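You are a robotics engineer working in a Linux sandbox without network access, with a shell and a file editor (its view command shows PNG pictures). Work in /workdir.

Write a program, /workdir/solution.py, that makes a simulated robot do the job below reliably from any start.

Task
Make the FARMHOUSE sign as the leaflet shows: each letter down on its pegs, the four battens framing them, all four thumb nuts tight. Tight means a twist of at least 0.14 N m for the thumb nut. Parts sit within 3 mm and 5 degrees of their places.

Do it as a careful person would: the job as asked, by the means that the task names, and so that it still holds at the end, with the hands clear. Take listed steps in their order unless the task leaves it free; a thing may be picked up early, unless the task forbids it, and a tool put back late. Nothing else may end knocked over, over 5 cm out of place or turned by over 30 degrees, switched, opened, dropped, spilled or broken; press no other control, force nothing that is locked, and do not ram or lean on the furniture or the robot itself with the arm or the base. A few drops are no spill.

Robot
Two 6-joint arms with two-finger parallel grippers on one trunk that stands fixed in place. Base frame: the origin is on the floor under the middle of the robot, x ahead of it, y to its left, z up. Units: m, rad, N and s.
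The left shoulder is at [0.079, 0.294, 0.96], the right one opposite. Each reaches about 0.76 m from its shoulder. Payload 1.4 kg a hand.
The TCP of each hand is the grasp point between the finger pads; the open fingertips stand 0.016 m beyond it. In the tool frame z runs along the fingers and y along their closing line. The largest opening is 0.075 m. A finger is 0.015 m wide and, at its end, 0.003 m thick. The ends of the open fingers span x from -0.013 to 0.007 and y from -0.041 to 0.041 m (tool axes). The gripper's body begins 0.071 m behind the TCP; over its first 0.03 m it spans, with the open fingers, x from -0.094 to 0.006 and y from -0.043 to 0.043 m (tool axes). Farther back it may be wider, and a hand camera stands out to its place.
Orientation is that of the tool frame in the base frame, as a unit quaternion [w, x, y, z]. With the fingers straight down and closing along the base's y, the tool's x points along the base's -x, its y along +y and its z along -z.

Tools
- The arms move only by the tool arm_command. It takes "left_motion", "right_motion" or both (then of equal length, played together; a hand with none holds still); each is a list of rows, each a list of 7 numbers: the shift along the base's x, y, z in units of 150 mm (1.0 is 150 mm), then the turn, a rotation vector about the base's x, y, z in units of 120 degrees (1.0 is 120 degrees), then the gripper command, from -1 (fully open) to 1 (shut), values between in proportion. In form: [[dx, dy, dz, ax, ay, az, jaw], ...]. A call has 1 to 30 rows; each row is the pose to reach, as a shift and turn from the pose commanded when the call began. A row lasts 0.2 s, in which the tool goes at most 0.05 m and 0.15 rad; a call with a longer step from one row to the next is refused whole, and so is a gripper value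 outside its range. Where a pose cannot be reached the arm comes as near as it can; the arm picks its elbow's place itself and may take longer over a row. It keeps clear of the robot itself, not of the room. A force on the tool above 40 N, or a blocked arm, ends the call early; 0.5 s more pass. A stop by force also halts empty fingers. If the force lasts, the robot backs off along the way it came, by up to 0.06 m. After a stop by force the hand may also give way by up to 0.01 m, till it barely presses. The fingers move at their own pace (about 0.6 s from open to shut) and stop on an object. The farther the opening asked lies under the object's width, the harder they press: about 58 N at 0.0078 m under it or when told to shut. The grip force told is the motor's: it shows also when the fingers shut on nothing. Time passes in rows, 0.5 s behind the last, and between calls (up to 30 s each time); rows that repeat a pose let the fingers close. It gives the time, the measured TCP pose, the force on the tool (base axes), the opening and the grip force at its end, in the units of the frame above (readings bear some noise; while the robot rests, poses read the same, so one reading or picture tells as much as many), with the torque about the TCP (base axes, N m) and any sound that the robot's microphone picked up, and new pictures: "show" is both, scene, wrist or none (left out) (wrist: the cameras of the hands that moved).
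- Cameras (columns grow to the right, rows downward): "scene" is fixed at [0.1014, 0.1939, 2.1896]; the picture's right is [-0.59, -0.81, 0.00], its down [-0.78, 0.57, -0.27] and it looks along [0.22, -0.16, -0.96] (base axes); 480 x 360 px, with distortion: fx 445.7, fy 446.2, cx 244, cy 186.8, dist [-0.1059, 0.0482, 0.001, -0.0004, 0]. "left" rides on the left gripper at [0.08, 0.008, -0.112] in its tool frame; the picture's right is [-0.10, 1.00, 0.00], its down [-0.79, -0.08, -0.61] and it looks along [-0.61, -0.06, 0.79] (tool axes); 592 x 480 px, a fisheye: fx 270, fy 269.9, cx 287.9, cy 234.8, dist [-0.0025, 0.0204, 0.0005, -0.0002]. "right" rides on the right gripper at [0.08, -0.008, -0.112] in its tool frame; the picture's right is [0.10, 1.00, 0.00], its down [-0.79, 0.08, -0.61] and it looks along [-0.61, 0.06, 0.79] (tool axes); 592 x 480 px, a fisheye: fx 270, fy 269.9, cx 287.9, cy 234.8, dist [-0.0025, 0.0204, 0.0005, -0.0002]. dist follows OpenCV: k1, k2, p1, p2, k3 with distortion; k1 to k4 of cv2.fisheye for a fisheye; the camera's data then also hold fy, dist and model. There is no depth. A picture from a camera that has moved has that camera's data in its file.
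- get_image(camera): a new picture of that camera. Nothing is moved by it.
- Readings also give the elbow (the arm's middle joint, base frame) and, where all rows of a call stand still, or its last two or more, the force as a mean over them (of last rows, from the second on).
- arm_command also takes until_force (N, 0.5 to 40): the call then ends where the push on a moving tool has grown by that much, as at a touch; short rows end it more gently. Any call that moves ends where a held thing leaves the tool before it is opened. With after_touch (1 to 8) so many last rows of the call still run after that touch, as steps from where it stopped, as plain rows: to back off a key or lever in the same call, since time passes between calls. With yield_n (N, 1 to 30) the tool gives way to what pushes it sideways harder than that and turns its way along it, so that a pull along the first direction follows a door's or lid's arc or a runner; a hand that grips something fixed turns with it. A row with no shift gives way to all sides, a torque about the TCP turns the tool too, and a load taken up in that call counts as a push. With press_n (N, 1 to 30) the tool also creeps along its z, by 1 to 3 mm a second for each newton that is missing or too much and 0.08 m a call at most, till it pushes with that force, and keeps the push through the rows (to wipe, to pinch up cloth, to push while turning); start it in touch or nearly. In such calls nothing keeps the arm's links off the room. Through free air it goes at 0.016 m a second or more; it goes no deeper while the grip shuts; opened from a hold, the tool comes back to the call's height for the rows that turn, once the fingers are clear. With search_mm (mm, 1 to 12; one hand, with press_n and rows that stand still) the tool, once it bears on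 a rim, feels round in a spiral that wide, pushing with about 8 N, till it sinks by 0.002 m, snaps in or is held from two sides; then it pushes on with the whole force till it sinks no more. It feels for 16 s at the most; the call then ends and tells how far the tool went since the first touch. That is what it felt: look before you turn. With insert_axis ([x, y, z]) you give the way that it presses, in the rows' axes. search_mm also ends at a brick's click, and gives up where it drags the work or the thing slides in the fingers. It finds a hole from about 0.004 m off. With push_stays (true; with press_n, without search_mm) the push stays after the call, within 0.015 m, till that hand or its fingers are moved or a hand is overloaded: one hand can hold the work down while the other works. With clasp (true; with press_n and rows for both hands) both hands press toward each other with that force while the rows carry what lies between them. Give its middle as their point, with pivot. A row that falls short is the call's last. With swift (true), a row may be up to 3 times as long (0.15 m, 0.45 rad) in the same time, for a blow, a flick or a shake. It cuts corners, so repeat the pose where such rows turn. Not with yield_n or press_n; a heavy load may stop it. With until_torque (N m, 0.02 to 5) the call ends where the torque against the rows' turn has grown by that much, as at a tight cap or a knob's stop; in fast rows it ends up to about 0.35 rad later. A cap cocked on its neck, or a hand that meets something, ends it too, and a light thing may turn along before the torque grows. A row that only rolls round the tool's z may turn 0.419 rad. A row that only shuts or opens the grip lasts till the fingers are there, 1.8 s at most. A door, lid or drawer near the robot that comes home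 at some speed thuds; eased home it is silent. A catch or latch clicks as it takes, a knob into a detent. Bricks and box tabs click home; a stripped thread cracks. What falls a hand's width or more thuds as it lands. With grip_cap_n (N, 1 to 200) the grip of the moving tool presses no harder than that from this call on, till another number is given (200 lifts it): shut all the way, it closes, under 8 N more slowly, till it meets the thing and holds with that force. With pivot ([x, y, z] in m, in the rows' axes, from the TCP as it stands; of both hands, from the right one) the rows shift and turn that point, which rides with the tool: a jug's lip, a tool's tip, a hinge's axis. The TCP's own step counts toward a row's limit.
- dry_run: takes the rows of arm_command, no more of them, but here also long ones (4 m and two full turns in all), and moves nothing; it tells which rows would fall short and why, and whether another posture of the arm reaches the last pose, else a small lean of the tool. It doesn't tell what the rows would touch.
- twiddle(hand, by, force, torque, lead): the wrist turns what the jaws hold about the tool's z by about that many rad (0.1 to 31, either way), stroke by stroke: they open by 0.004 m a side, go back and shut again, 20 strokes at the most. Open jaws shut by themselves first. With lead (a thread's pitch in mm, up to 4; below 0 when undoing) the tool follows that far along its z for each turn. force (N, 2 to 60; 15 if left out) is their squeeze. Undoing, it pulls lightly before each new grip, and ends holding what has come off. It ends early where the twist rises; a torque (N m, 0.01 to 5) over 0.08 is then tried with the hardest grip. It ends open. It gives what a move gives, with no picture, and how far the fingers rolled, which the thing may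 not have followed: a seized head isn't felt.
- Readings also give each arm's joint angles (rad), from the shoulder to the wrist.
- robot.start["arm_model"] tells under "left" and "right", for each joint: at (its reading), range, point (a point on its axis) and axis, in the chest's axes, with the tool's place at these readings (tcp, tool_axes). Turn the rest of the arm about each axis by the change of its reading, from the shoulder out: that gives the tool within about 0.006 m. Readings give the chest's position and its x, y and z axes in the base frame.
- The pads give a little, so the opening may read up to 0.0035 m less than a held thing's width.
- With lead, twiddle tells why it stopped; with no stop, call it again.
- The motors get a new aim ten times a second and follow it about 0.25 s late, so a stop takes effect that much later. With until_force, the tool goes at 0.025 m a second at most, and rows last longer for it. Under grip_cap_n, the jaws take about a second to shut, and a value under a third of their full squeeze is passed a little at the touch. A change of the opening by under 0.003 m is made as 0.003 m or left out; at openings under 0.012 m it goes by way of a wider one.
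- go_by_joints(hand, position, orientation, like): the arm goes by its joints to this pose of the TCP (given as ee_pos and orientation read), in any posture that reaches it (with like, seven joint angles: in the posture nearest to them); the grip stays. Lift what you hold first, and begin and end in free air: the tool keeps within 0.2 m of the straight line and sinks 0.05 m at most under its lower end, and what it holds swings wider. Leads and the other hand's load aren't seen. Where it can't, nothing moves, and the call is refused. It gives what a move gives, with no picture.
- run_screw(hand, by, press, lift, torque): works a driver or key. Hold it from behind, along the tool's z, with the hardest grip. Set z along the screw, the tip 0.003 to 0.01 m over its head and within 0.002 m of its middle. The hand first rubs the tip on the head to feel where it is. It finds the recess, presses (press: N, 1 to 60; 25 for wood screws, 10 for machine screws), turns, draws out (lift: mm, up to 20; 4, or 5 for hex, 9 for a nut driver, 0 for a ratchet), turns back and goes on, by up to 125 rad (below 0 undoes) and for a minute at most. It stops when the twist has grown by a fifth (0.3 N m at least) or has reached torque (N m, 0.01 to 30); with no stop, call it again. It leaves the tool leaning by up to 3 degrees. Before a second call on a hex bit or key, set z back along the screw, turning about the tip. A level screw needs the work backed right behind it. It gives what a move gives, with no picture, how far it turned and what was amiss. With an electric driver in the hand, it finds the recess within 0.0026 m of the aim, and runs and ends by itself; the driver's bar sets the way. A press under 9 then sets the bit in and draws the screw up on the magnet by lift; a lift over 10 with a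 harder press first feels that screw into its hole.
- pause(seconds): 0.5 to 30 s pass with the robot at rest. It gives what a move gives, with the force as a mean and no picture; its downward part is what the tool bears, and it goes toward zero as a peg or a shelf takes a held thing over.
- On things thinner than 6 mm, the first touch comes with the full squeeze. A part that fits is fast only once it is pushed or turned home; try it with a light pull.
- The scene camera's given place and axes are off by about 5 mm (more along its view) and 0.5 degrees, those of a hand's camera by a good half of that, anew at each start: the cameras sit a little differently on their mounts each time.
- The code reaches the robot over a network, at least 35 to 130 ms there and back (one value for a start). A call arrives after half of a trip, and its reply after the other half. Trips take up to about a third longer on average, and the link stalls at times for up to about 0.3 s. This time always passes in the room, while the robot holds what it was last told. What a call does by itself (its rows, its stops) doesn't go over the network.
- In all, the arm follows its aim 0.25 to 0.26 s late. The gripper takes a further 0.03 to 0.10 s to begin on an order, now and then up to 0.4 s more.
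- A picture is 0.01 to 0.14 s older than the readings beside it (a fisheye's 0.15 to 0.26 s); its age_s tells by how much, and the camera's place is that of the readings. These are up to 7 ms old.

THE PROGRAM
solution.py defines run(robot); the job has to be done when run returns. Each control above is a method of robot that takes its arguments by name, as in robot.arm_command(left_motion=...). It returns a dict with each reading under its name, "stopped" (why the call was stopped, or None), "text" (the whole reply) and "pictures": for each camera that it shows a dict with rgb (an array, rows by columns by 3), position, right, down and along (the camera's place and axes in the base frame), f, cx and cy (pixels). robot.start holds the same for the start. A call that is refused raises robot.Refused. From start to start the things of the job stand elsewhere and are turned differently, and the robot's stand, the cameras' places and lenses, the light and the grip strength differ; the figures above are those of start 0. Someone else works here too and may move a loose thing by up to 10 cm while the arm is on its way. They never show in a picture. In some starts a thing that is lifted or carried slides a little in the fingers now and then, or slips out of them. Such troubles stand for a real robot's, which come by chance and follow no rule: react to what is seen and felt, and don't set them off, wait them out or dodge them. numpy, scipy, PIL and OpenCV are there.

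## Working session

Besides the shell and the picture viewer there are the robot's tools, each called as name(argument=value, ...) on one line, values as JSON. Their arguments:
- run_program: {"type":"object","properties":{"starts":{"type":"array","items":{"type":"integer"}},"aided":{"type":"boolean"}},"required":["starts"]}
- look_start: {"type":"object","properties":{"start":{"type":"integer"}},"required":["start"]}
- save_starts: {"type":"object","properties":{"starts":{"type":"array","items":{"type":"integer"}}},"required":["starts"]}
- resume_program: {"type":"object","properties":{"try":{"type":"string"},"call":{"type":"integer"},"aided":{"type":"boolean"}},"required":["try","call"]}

Start 0 reads:
t: 0.0
left_ee_pos: [0.3479, 0.187, 0.9529]
left_orientation: [0.006, 0.006, 1.0, -0.011]
left_force: [-0.9, 0.8, -0.6]
left_moment: [-0.06, -0.03, 0.0]
left_opening: 0.075
left_grasp_force: 0.0
left_joint angles: [0.323, 0.288, 0.0, 1.6, 1.236, 1.553, 0.309]
left_elbow: [0.1499, 0.2698, 1.2128]
right_ee_pos: [0.2504, -0.1028, 1.0179]
right_orientation: [0.0, -0.009, 1.0, 0.014]
right_force: [0.3, -0.1, -1.3]
right_moment: [-0.01, 0.05, 0.0]
right_opening: 0.075
right_grasp_force: 0.1
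right_joint angles: [0.689, 0.126, 0.0, 1.541, 1.457, 1.548, 0.67]
right_elbow: [0.1011, -0.2661, 1.2221]
chest position: [-0.0, -0.0, 0.9598]
chest axes: [[1.0, 0.0004, 0.0], [-0.0004, 1.0, 0.0], [0.0, 0.0, 1.0]]
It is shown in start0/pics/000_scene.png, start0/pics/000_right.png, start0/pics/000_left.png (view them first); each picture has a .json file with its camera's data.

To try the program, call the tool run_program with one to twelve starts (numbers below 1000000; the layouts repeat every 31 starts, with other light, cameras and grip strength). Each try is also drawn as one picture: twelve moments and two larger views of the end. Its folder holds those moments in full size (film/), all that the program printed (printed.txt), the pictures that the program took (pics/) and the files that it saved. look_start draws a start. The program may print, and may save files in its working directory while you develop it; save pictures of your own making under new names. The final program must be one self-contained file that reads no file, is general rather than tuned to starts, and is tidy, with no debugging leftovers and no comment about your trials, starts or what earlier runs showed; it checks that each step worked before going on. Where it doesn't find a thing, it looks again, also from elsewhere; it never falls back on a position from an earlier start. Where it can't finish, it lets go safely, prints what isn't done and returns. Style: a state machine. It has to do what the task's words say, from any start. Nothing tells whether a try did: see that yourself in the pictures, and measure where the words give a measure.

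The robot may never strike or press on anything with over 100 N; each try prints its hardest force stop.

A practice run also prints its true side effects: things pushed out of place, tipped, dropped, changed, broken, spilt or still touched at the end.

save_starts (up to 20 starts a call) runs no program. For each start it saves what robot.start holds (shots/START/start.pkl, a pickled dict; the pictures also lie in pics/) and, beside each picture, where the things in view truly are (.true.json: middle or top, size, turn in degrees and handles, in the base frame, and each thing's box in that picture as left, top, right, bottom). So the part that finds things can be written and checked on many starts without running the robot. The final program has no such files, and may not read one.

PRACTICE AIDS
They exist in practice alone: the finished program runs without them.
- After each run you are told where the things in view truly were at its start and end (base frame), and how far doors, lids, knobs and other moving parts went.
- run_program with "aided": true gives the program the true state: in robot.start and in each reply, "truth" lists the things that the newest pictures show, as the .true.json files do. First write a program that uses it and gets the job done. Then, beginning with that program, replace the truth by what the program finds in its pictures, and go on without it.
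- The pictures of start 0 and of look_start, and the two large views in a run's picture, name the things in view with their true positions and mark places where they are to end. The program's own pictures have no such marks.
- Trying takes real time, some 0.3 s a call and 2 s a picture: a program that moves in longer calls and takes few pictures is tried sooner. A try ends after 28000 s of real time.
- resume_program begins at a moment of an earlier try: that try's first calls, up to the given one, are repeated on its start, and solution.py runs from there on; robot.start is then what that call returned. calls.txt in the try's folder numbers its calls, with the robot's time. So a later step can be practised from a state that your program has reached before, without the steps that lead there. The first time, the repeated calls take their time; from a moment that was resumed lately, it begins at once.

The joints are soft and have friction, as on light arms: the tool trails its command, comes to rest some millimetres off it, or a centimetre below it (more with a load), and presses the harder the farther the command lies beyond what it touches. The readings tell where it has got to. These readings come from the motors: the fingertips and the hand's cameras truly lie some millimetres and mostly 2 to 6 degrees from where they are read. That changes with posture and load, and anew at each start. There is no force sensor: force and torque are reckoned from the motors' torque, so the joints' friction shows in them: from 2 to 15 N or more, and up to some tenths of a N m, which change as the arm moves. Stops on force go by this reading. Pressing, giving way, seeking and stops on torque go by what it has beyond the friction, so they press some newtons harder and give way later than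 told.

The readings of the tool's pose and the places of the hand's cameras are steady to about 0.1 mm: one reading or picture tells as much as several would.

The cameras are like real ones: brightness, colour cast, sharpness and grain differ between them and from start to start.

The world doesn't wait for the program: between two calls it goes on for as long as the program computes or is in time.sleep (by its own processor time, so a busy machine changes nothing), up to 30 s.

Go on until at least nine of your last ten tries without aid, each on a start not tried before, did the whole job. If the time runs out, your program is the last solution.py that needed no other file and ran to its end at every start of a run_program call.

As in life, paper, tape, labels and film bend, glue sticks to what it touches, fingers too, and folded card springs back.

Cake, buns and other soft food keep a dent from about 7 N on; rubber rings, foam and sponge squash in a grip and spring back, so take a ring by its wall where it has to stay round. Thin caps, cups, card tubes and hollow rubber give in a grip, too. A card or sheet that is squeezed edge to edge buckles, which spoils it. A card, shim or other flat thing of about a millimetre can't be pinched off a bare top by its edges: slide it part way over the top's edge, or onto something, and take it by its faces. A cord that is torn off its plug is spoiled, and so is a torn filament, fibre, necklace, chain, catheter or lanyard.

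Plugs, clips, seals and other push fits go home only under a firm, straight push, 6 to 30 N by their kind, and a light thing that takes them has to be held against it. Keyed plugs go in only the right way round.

```bash
cd /workdir; ls -laR . | head -50; cat start0/pics/*.json; nproc; free -g; python3 -c "import numpy, scipy, cv2, PIL; print(numpy.__version__, scipy.__version__, cv2.__version__, PIL.__version__)"; python3 --version
```

```text
.:
total 16
drwxr-xr-x  4 agent agent 4096 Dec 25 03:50 .
drwxr-xr-x 22 root  root  4096 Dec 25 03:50 ..
drwxr-xr-x  2 agent agent 4096 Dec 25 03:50 pics
drwxr-xr-x  3 agent agent 4096 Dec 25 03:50 start0

./pics:
total 8
drwxr-xr-x 2 agent agent 4096 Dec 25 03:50 .
drwxr-xr-x 4 agent agent 4096 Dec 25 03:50 ..

./start0:
total 12
drwxr-xr-x 3 agent agent 4096 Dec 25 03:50 .
drwxr-xr-x 4 agent agent 4096 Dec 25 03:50 ..
drwxr-xr-x 2 agent agent 4096 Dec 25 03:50 pics

./start0/pics:
total 1100
drwxr-xr-x 2 agent agent   4096 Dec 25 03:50 .
drwxr-xr-x 3 agent agent   4096 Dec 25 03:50 ..
-rw-r--r-- 1 agent agent    274 Jan  1  1970 000_left.json
-rw-r--r-- 1 agent agent 377393 Jan  1  1970 000_left.png
-rw-r--r-- 1 agent agent    274 Jan  1  1970 000_right.json
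-rw-r--r-- 1 agent agent 453116 Jan  1  1970 000_right.png
-rw-r--r-- 1 agent agent    277 Jan  1  1970 000_scene.json
-rw-r--r-- 1 agent agent 269069 Jan  1  1970 000_scene.png
{"position": [0.2663, 0.1985, 1.063], "right": [0.1105, 0.9936, -0.0235], "down": [0.779, -0.0719, 0.6229], "along": [0.6171, -0.0871, -0.782], "f": 270.0, "cx": 287.9, "cy": 234.8, "fy": 269.9, "dist": [-0.0025, 0.0204, 0.0005, -0.0002], "model": "fisheye", "age_s": 0.181}{"position": [0.1704, -0.1157, 1.1292], "right": [-0.1161, 0.993, 0.0257], "down": [0.7866, 0.076, 0.6127], "along": [0.6065, 0.0913, -0.7899], "f": 270.0, "cx": 287.9, "cy": 234.8, "fy": 269.9, "dist": [-0.0025, 0.0204, 0.0005, -0.0002], "model": "fisheye", "age_s": 0.209}{"position": [0.1014, 0.1939, 2.1896], "right": [-0.5886, -0.8084, 0.0], "down": [-0.7792, 0.5673, -0.2665], "along": [0.2155, -0.1569, -0.9638], "f": 445.7, "cx": 244.0, "cy": 186.8, "fy": 446.2, "dist": [-0.1059, 0.0482, 0.001, -0.0004, 0], "model": "radial", "age_s": 0.107}2
               total        used        free      shared  buff/cache   available
Mem:               3           0           3           0           0           3
Swap:              0           0           0
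2.3.5 1.16.1 4.12.0 12.3.0
Python 3.13.15
```

View /workdir/start0/pics/000_scene.png

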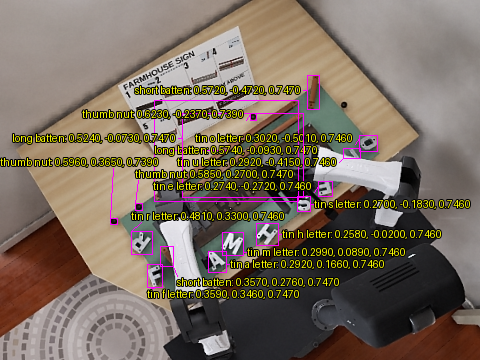

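View /workdir/start0/pics/000_right.png

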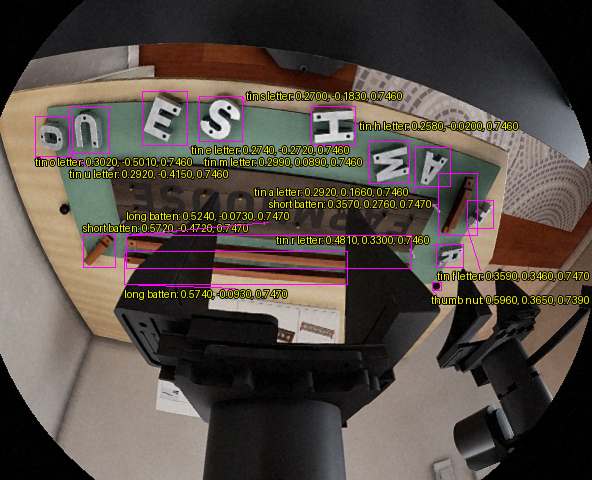

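View /workdir/start0/pics/000_left.png

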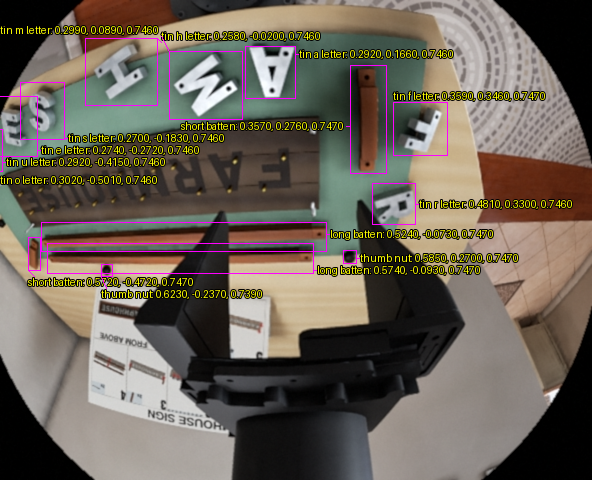

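save_starts(starts=[0,1,2,3,4,5,6,7,8,9,10,11,12,13,14,15,16,17,18,19])

```text
shots/0: start.pkl, pics/000_scene.true.json, pics/000_right.true.json, pics/000_left.true.json
shots/1: start.pkl, pics/000_scene.true.json, pics/000_right.true.json, pics/000_left.true.json
shots/2: start.pkl, pics/000_scene.true.json, pics/000_right.true.json, pics/000_left.true.json
shots/3: start.pkl, pics/000_scene.true.json, pics/000_right.true.json, pics/000_left.true.json
shots/4: start.pkl, pics/000_scene.true.json, pics/000_right.true.json, pics/000_left.true.json
shots/5: start.pkl, pics/000_scene.true.json, pics/000_right.true.json, pics/000_left.true.json
shots/6: start.pkl, pics/000_scene.true.json, pics/000_right.true.json, pics/000_left.true.json
shots/7: start.pkl, pics/000_scene.true.json, pics/000_right.true.json, pics/000_left.true.json
shots/8: start.pkl, pics/000_scene.true.json, pics/000_right.true.json, pics/000_left.true.json
shots/9: start.pkl, pics/000_scene.true.json, pics/000_right.true.json, pics/000_left.true.json
shots/10: start.pkl, pics/000_scene.true.json, pics/000_right.true.json, pics/000_left.true.json
shots/11: start.pkl, pics/000_scene.true.json, pics/000_right.true.json, pics/000_left.true.json
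shots/12: start.pkl, pics/000_scene.true.json, pics/000_right.true.json, pics/000_left.true.json
shots/13: start.pkl, pics/000_scene.true.json, pics/000_right.true.json, pics/000_left.true.json
shots/14: start.pkl, pics/000_scene.true.json, pics/000_right.true.json, pics/000_left.true.json
shots/15: start.pkl, pics/000_scene.true.json, pics/000_right.true.json, pics/000_left.true.json
shots/16: start.pkl, pics/000_scene.true.json, pics/000_right.true.json, pics/000_left.true.json
shots/17: start.pkl, pics/000_scene.true.json, pics/000_right.true.json, pics/000_left.true.json
shots/18: start.pkl, pics/000_scene.true.json, pics/000_right.true.json, pics/000_left.true.json
shots/19: start.pkl, pics/000_scene.true.json, pics/000_right.true.json, pics/000_left.true.json
```

look_start(start=1)

```text
t: 0.0
left_ee_pos: [0.3197, 0.1109, 0.9732]
left_orientation: [0.01, 0.004, 1.0, 0.003]
left_force: [-1.5, 0.3, -0.6]
left_moment: [0.01, -0.03, -0.02]
left_opening: 0.0749
left_grasp_force: 0.0
left_joint angles: [0.565, 0.316, 0.0, 1.48, 1.33, 1.587, 0.555]
left_elbow: [0.1458, 0.245, 1.211]
right_ee_pos: [0.3461, -0.1916, 0.9527]
right_orientation: [0.004, -0.006, 1.0, 0.003]
right_force: [-0.3, 0.5, -0.5]
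right_moment: [0.02, 0.0, 0.03]
right_opening: 0.0749
right_grasp_force: 0.1
right_joint angles: [0.318, 0.283, 0.0, 1.607, 1.241, 1.567, 0.305]
right_elbow: [0.1491, -0.271, 1.2128]
chest position: [-0.0001, 0.0001, 0.9599]
chest axes: [[1.0, 0.0, 0.0], [0.0, 1.0, 0.0], [0.0, 0.0, 1.0]]
pictures: runs/002_start1/pics/000_scene.png, runs/002_start1/pics/000_right.png, runs/002_start1/pics/000_left.png
```

```bash
cd /workdir; ls shots/0 shots/0/pics; cat shots/0/pics/000_scene.true.json; echo; python3 -c "
import pickle
s=pickle.load(open('shots/0/start.pkl','rb'))
for k,v in s.items():
    if k=='pictures':
        for c,p in v.items(): print(c,{a:(b if a!='rgb' else b.shape) for a,b in p.items()})
    else: print(k,':',v)
"
```

```text
shots/0:
pics
start.pkl

shots/0/pics:
000_left.json
000_left.png
000_left.true.json
000_right.json
000_right.png
000_right.true.json
000_scene.json
000_scene.png
000_scene.true.json
{"time_s": 0.0, "things": [{"name": "short batten", "centre": [0.357, 0.276, 0.747], "size": [0.134, 0.02, 0.018], "yaw": -176.0, "tilt": 0, "foot_top_z": [0.738, 0.756], "box": [160, 246, 173, 266]}, {"name": "tin f letter", "centre": [0.359, 0.346, 0.747], "size": [0.043, 0.058, 0.016], "yaw": -106.0, "tilt": 19, "foot_top_z": [0.73, 0.764], "box": [147, 264, 162, 287]}, {"name": "tin a letter", "centre": [0.292, 0.166, 0.746], "size": [0.048, 0.058, 0.016], "yaw": -94.0, "tilt": 0, "foot_top_z": [0.738, 0.754], "box": [208, 251, 226, 272]}, {"name": "long batten", "centre": [0.574, -0.093, 0.747], "size": [0.6, 0.02, 0.018], "yaw": -90.0, "tilt": 0, "foot_top_z": [0.738, 0.756], "box": [154, 100, 298, 201]}, {"name": "tin r letter", "centre": [0.481, 0.33, 0.746], "size": [0.046, 0.058, 0.016], "yaw": 19.0, "tilt": 0, "foot_top_z": [0.738, 0.754], "box":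 [131, 231, 152, 254]}, {"name": "tin h letter", "centre": [0.258, -0.02, 0.746], "size": [0.046, 0.058, 0.016], "yaw": -164.0, "tilt": 0, "foot_top_z": [0.738, 0.754], "box": [256, 223, 278, 245]}, {"name": "short batten", "centre": [0.572, -0.472, 0.747], "size": [0.134, 0.02, 0.018], "yaw": -47.0, "tilt": 0, "foot_top_z": [0.738, 0.756], "box": [307, 75, 319, 109]}, {"name": "tin o letter", "centre": [0.302, -0.501, 0.746], "size": [0.046, 0.058, 0.016], "yaw": -9.0, "tilt": 0, "foot_top_z": [0.738, 0.754], "box": [359, 135, 377, 151]}, {"name": "tin u letter", "centre": [0.292, -0.415, 0.746], "size": [0.046, 0.058, 0.016], "yaw": -93.0, "tilt": 0, "foot_top_z": [0.738, 0.754], "box": [343, 148, 360, 158]}, {"name": "long batten", "centre": [0.524, -0.073, 0.747], "size": [0.6, 0.02, 0.018], "yaw": -90.0, "tilt": 0, "foot_top_z": [0.738, 0.756], "box": [182, 113, 303, 197]}, {"name": "tin s letter", "centre": [0.27, -0.183, 0.746], "size": [0.046, 0.058, 0.016], "yaw": -122.0, "tilt": 0, "foot_top_z": [0.738, 0.754], "box": [297, 196, 310, 211]}, {"name": "tin e letter", "centre": [0.274, -0.272, 0.746], "size": [0.043, 0.058, 0.016], "yaw": 67.0, "tilt": 0, "foot_top_z": [0.738, 0.754], "box": [318, 181, 332, 196]}, {"name": "tin m letter", "centre": [0.299, 0.089, 0.746], "size": [0.05, 0.058, 0.016], "yaw": -152.0, "tilt": 0, "foot_top_z": [0.738, 0.754], "box": [222, 232, 243, 255]}, {"name": "thumb nut", "centre": [0.585, 0.27, 0.747], "size": [0.022, 0.022, 0.018], "yaw": 115.0, "tilt": 0, "foot_top_z": [0.738, 0.756], "box": [135, 203, 142, 210]}, {"name": "thumb nut", "centre": [0.623, -0.237, 0.739], "size": [0.022, 0.022, 0.018], "yaw": 11.0, "tilt": 0, "foot_top_z": [0.73, 0.748], "box": [250, 113, 256, 120]}, {"name": "thumb nut", "centre": [0.596, 0.365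, 0.739], "size": [0.022, 0.022, 0.018], "yaw": -70.0, "tilt": 0, "foot_top_z": [0.73, 0.748], "box": [110, 218, 117, 224]}]}
stopped : None
text : t: 0.0
left_ee_pos: [0.3479, 0.187, 0.9529]
left_orientation: [0.006, 0.006, 1.0, -0.011]
left_force: [-0.9, 0.8, -0.6]
left_moment: [-0.06, -0.03, 0.0]
left_opening: 0.075
left_grasp_force: 0.0
left_joint angles: [0.323, 0.288, 0.0, 1.6, 1.236, 1.553, 0.309]
left_elbow: [0.1499, 0.2698, 1.2128]
right_ee_pos: [0.2504, -0.1028, 1.0179]
right_orientation: [0.0, -0.009, 1.0, 0.014]
right_force: [0.3, -0.1, -1.3]
right_moment: [-0.01, 0.05, 0.0]
right_opening: 0.075
right_grasp_force: 0.1
right_joint angles: [0.689, 0.126, 0.0, 1.541, 1.457, 1.548, 0.67]
right_elbow: [0.1011, -0.2661, 1.2221]
chest position: [-0.0, -0.0, 0.9598]
chest axes: [[1.0, 0.0004, 0.0], [-0.0004, 1.0, 0.0], [0.0, 0.0, 1.0]]
t : 0.0
left_ee_pos : [0.3479, 0.187, 0.9529]
left_orientation : [0.006, 0.006, 1.0, -0.011]
left_force : [-0.9, 0.8, -0.6]
left_moment : [-0.06, -0.03, 0.0]
left_opening : 0.075
left_grasp_force : 0.0
left_joint angles : [0.323, 0.288, 0.0, 1.6, 1.236, 1.553, 0.309]
left_elbow : [0.1499, 0.2698, 1.2128]
right_ee_pos : [0.2504, -0.1028, 1.0179]
right_orientation : [0.0, -0.009, 1.0, 0.014]
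right_force : [0.3, -0.1, -1.3]
right_moment : [-0.01, 0.05, 0.0]
right_opening : 0.075
right_grasp_force : 0.1
right_joint angles : [0.689, 0.126, 0.0, 1.541, 1.457, 1.548, 0.67]
right_elbow : [0.1011, -0.2661, 1.2221]
chest position : [-0.0, -0.0, 0.9598]
chest axes : [[1.0, 0.0004, 0.0], [-0.0004, 1.0, 0.0], [0.0, 0.0, 1.0]]
scene {'position': array([0.1014, 0.1939, 2.1896]), 'right': array([-0.5886, -0.8084,  0.    ]), 'down': array([-0.7792,  0.5673, -0.2665]), 'along': array([ 0.2155, -0.1569, -0.9638]), 'f': 445.7, 'cx': 244.0, 'cy': 186.8, 'fy': 446.2, 'dist': array([-0.1059,  0.0482,  0.001 , -0.0004,  0.    ]), 'model': 'radial', 'age_s': 0.107, 'rgb': (360, 480, 3)}
right {'position': array([ 0.1704, -0.1157,  1.1292]), 'right': array([-0.1161,  0.993 ,  0.0257]), 'down': array([0.7866, 0.076 , 0.6127]), 'along': array([ 0.6065,  0.0913, -0.7899]), 'f': 270.0, 'cx': 287.9, 'cy': 234.8, 'fy': 269.9, 'dist': array([-0.0025,  0.0204,  0.0005, -0.0002]), 'model': 'fisheye', 'age_s': 0.209, 'rgb': (480, 592, 3)}
left {'position': array([0.2663, 0.1985, 1.063 ]), 'right': array([ 0.1105,  0.9936, -0.0235]), 'down': array([ 0.779 , -0.0719,  0.6229]), 'along': array([ 0.6171, -0.0871, -0.782 ]), 'f': 270.0, 'cx': 287.9, 'cy': 234.8, 'fy': 269.9, 'dist': array([-0.0025,  0.0204,  0.0005, -0.0002]), 'model': 'fisheye', 'age_s': 0.181, 'rgb': (480, 592, 3)}
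arm_model : {'left': {'at': [0.32201, 0.28815, 0.0, 1.60047, 1.23482, 1.55334, 0.30945], 'range': [[-2.58309, 3.01942], [-1.53589, 2.05949], [0.0, 0.0], [0.03491, 3.05433], [-1.53589, 1.53589], [0.03491, 3.10669], [-2.05949, 2.05949]], 'point': [[0.06, 0.3, -0.0409], [0.079, 0.2936, 0.0], [0.079, 0.2936, 0.0], [0.1501, 0.2699, 0.2531], [0.3887, 0.1903, 0.2335], [0.4274, 0.1774, 0.1603], [0.3904, 0.1891, 0.1243]], 'axis': [[0.0, 0.0, -1.0], [0.3165, 0.9486, 0.0], [0.0, 0.0, 0.0], [0.3165, 0.9486, 0.0], [0.3165, 0.9486, 0.0], [0.9484, -0.3165, 0.0181], [-0.0116, 0.0223, 0.9997]], 'slides': [False, False, False, False, False, False, False], 'tcp': [0.3479, 0.1867, -0.0072], 'tool_axes': [[-0.9999, 0.0127, -0.0119], [0.0129, 0.9997, -0.0222], [0.0116, -0.0223, -0.9997]]}, 'right': {'at': [0.68941, 0.12566, 0.0, 1.54078, 1.45805, 1.54828, 0.67056], 'range': [[-2.58309, 3.01942], [-1.53589, 2.05949], [0.0, 0.0], [0.03491, 3.05433], [-1.53589, 1.53589], [0.03491, 3.10669], [-2.05949, 2.05949]], 'point': [[0.06, -0.3, -0.0409], [0.0754, -0.2873, 0.0], [0.0754, -0.2873, 0.0], [0.101, -0.2662, 0.2619], [0.2936, -0.1074, 0.2982], [0.325, -0.0815, 0.2249], [0.2945, -0.1056, 0.189]], 'axis': [[0.0, 0.0, 1.0], [-0.6361, 0.7716, 0.0], [0.0, 0.0, 0.0], [-0.6361, 0.7716, 0.0], [-0.6361, 0.7716, 0.0], [-0.7715, -0.636, -0.017], [-0.0012, 0.0283, -0.9996]], 'slides': [False, False, False, False, False, False, False], 'tcp': [0.2504, -0.1028, 0.058], 'tool_axes': [[-0.9998, -0.019, 0.0007], [-0.019, 0.9994, 0.0283], [-0.0012, 0.0283, -0.9996]]}}
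```

save_starts(starts=[20,21,22,23,24,25,26,27,28,29,30])

```text
shots/20: start.pkl, pics/000_scene.true.json, pics/000_right.true.json, pics/000_left.true.json
shots/21: start.pkl, pics/000_scene.true.json, pics/000_right.true.json, pics/000_left.true.json
shots/22: start.pkl, pics/000_scene.true.json, pics/000_right.true.json, pics/000_left.true.json
shots/23: start.pkl, pics/000_scene.true.json, pics/000_right.true.json, pics/000_left.true.json
shots/24: start.pkl, pics/000_scene.true.json, pics/000_right.true.json, pics/000_left.true.json
shots/25: start.pkl, pics/000_scene.true.json, pics/000_right.true.json, pics/000_left.true.json
shots/26: start.pkl, pics/000_scene.true.json, pics/000_right.true.json, pics/000_left.true.json
shots/27: start.pkl, pics/000_scene.true.json, pics/000_right.true.json, pics/000_left.true.json
shots/28: start.pkl, pics/000_scene.true.json, pics/000_right.true.json, pics/000_left.true.json
shots/29: start.pkl, pics/000_scene.true.json, pics/000_right.true.json, pics/000_left.true.json
shots/30: start.pkl, pics/000_scene.true.json, pics/000_right.true.json, pics/000_left.true.json
```

```bash
cd /workdir; mkdir -p v; python3 -c "
import cv2
for c in ['scene','left','right']:
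    im=cv2.imread(f'shots/0/pics/000_{c}.png')
    s=3 if c=='scene' else 2.5
    cv2.imwrite(f'v/s0_{c}.png',cv2.resize(im,None,fx=s,fy=s,interpolation=cv2.INTER_CUBIC))
"
```

```text
(no output)
```

View /workdir/v/s0_scene.png

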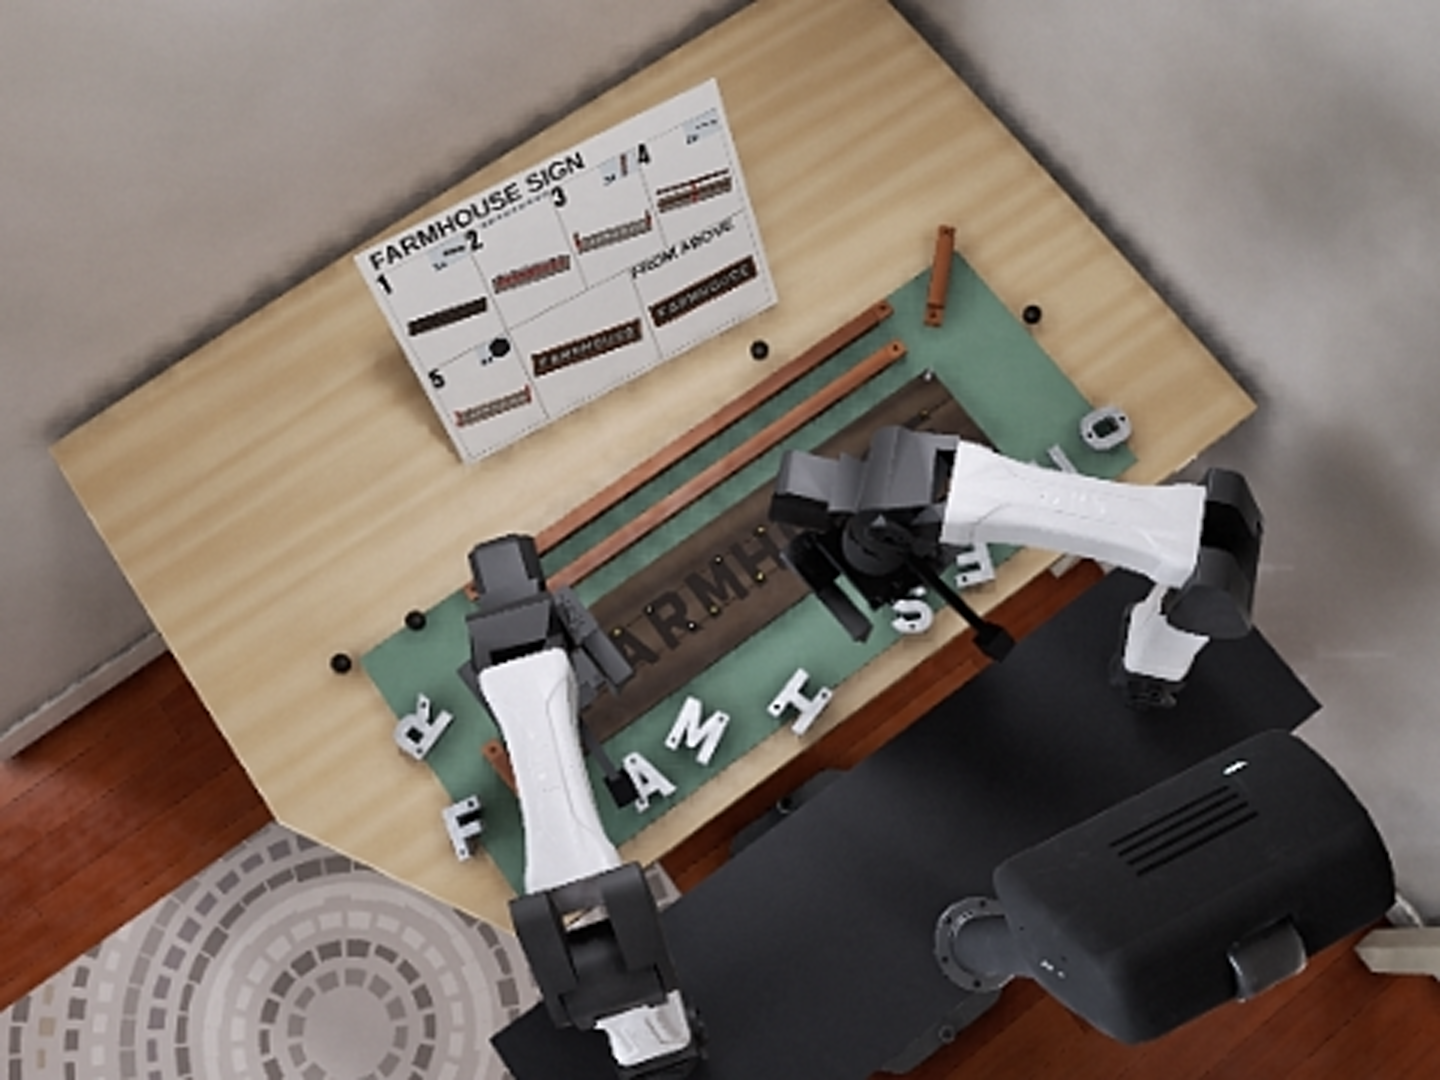

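View /workdir/v/s0_left.png

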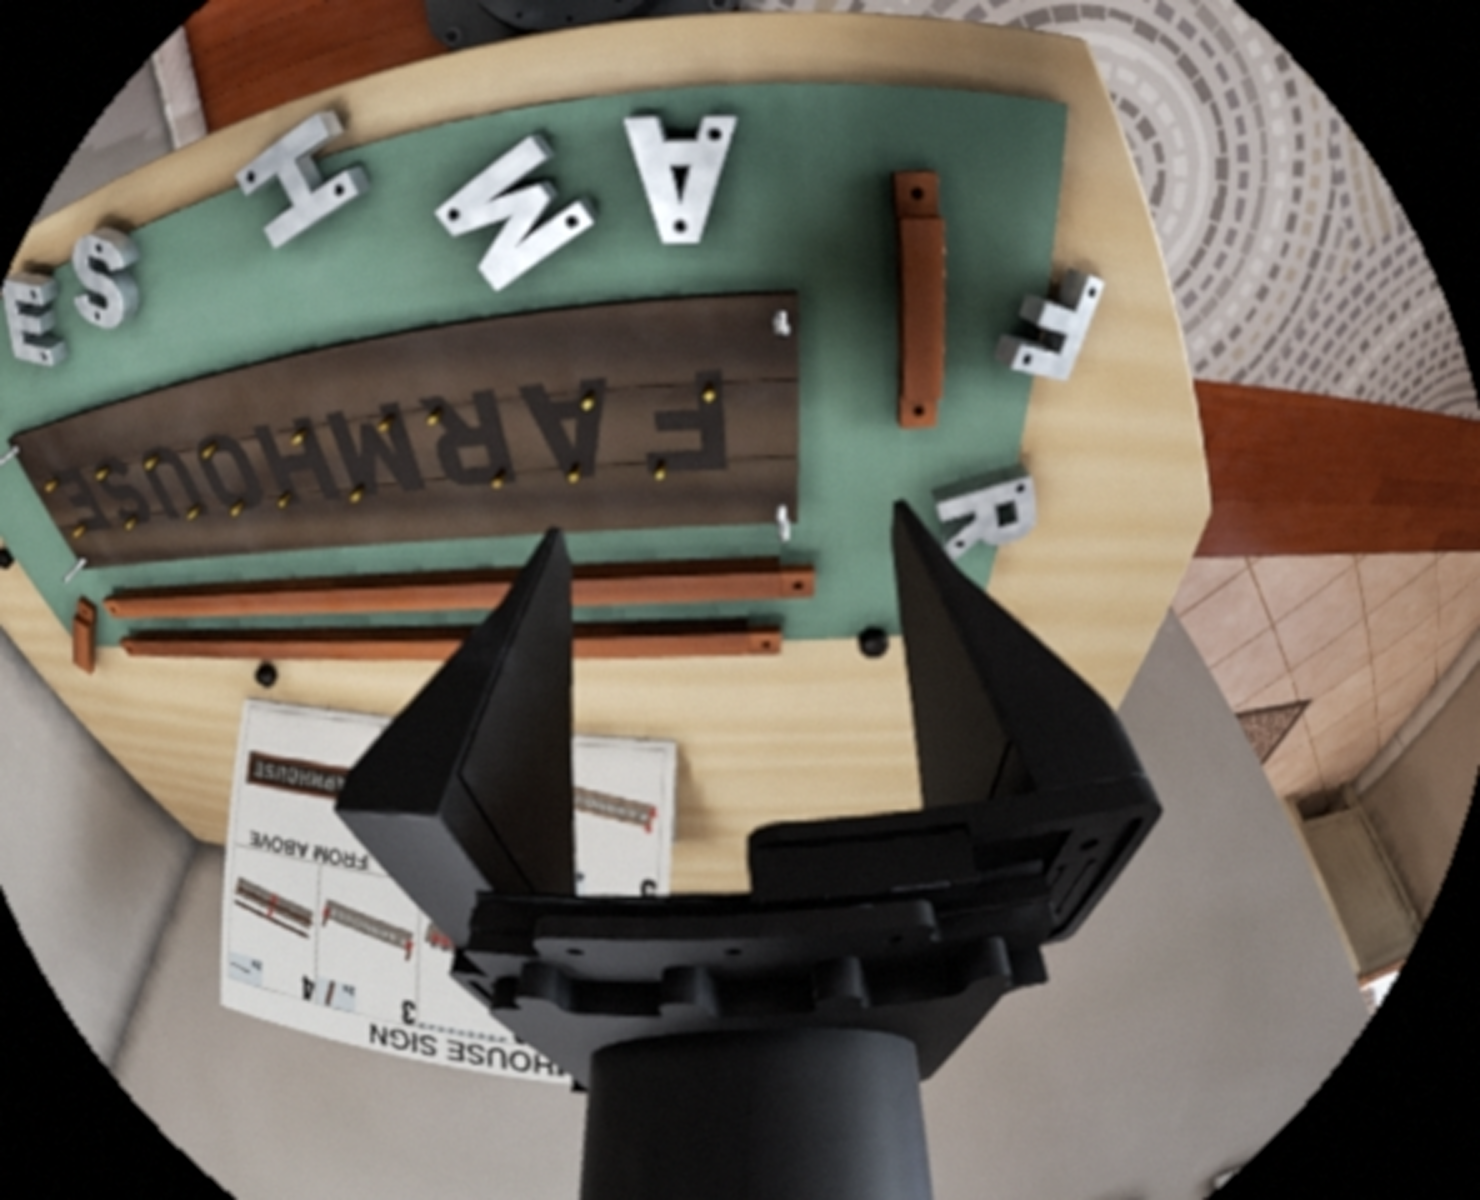

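```bash
cd /workdir; python3 -c "
import cv2, numpy as np
for k in range(3):
    ims=[]
    for i in range(12*k,min(31,12*k+12)):
        im=cv2.imread(f'shots/{i}/pics/000_scene.png'); cv2.putText(im,str(i),(5,25),0,0.8,(0,0,255),2); ims.append(im)
    while len(ims)<12: ims.append(np.zeros_like(ims[0]))
    cv2.imwrite(f'v/all{k}.png',np.vstack([np.hstack(ims[j*4:j*4+4]) for j in range(3)]))
"
python3 - <<'E'
import json
for i in range(31):
    th={}
    for c in ['scene','left','right']:
        for t in json.load(open(f'/workdir/shots/{i}/pics/000_{c}.true.json'))['things']:
            th[(t['name'],tuple(t['centre']))]=t
    print(i,len(th), sorted(set(k[0] for k in th)) if i==0 else '', [(k[0],t['tilt'],t['foot_top_z']) for k,t in th.items() if t['tilt']>0], sorted(set(t['foot_top_z'][0] for t in th.values())))
E
```

```text
0 16 ['long batten', 'short batten', 'thumb nut', 'tin a letter', 'tin e letter', 'tin f letter', 'tin h letter', 'tin m letter', 'tin o letter', 'tin r letter', 'tin s letter', 'tin u letter'] [('tin f letter', 19, [0.73, 0.764])] [0.73, 0.738]
1 16  [('tin e letter', 12, [0.73, 0.76])] [0.73, 0.738]
2 16  [('thumb nut', 180, [0.73, 0.748])] [0.73, 0.738]
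3 16  [('short batten', 11, [0.73, 0.757])] [0.73, 0.738]
4 16  [('tin o letter', 14, [0.728, 0.762])] [0.728, 0.73, 0.738]
5 16  [('short batten', 7, [0.73, 0.764]), ('tin f letter', 15, [0.73, 0.764]), ('tin u letter', 12, [0.73, 0.759])] [0.73, 0.738]
6 16  [('tin f letter', 14, [0.725, 0.758]), ('short batten', 9, [0.73, 0.763]), ('tin e letter', 13, [0.73, 0.76])] [0.725, 0.73, 0.738]
7 16  [('short batten', 8, [0.73, 0.76]), ('short batten', 7, [0.73, 0.759]), ('tin s letter', 17, [0.729, 0.762])] [0.729, 0.73, 0.738]
8 16  [('short batten', 13, [0.73, 0.76]), ('tin s letter', 17, [0.729, 0.762])] [0.729, 0.73, 0.738]
9 16  [('short batten', 6, [0.73, 0.761])] [0.73, 0.738]
10 16  [('tin f letter', 12, [0.73, 0.76])] [0.73, 0.738]
11 16  [('short batten', 8, [0.73, 0.763])] [0.73, 0.738]
12 16  [('short batten', 5, [0.73, 0.761]), ('short batten', 6, [0.73, 0.763])] [0.73, 0.738]
13 16  [('tin a letter', 19, [0.73, 0.761])] [0.73, 0.738]
14 16  [('tin o letter', 16, [0.729, 0.759]), ('thumb nut', 180, [0.73, 0.748])] [0.729, 0.73, 0.738]
15 16  [] [0.73, 0.738]
16 16  [('short batten', 6, [0.73, 0.761]), ('tin e letter', 12, [0.73, 0.76])] [0.73, 0.738]
17 16  [('tin a letter', 17, [0.726, 0.759]), ('thumb nut', 123, [0.725, 0.757])] [0.725, 0.726, 0.73, 0.738]
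18 16  [('short batten', 26, [0.73, 0.755]), ('tin e letter', 22, [0.73, 0.763])] [0.73, 0.738]
19 16  [('tin o letter', 14, [0.73, 0.757])] [0.73, 0.738]
20 16  [('short batten', 9, [0.73, 0.762]), ('short batten', 5, [0.73, 0.761])] [0.73, 0.738]
21 16  [('short batten', 7, [0.73, 0.763])] [0.73, 0.738]
22 16  [('short batten', 7, [0.73, 0.761]), ('tin e letter', 19, [0.73, 0.763])] [0.73, 0.738]
23 16  [('tin f letter', 13, [0.73, 0.755]), ('tin r letter', 13, [0.73, 0.762]), ('short batten', 6, [0.73, 0.76])] [0.73, 0.738]
24 16  [] [0.73, 0.738]
25 16  [('short batten', 10, [0.73, 0.762]), ('thumb nut', 180, [0.73, 0.748])] [0.73, 0.738]
26 16  [('short batten', 5, [0.73, 0.76]), ('tin e letter', 13, [0.73, 0.761]), ('thumb nut', 180, [0.73, 0.748])] [0.73, 0.738]
27 16  [('tin e letter', 15, [0.73, 0.76])] [0.73, 0.738]
28 16  [('tin f letter', 17, [0.724, 0.76]), ('tin r letter', 10, [0.73, 0.757])] [0.724, 0.73, 0.738]
29 16  [('tin u letter', 15, [0.728, 0.762]), ('tin s letter', 15, [0.728, 0.763])] [0.728, 0.73, 0.738]
30 16  [('short batten', 7, [0.73, 0.762]), ('tin e letter', 10, [0.73, 0.756])] [0.73, 0.738]
```

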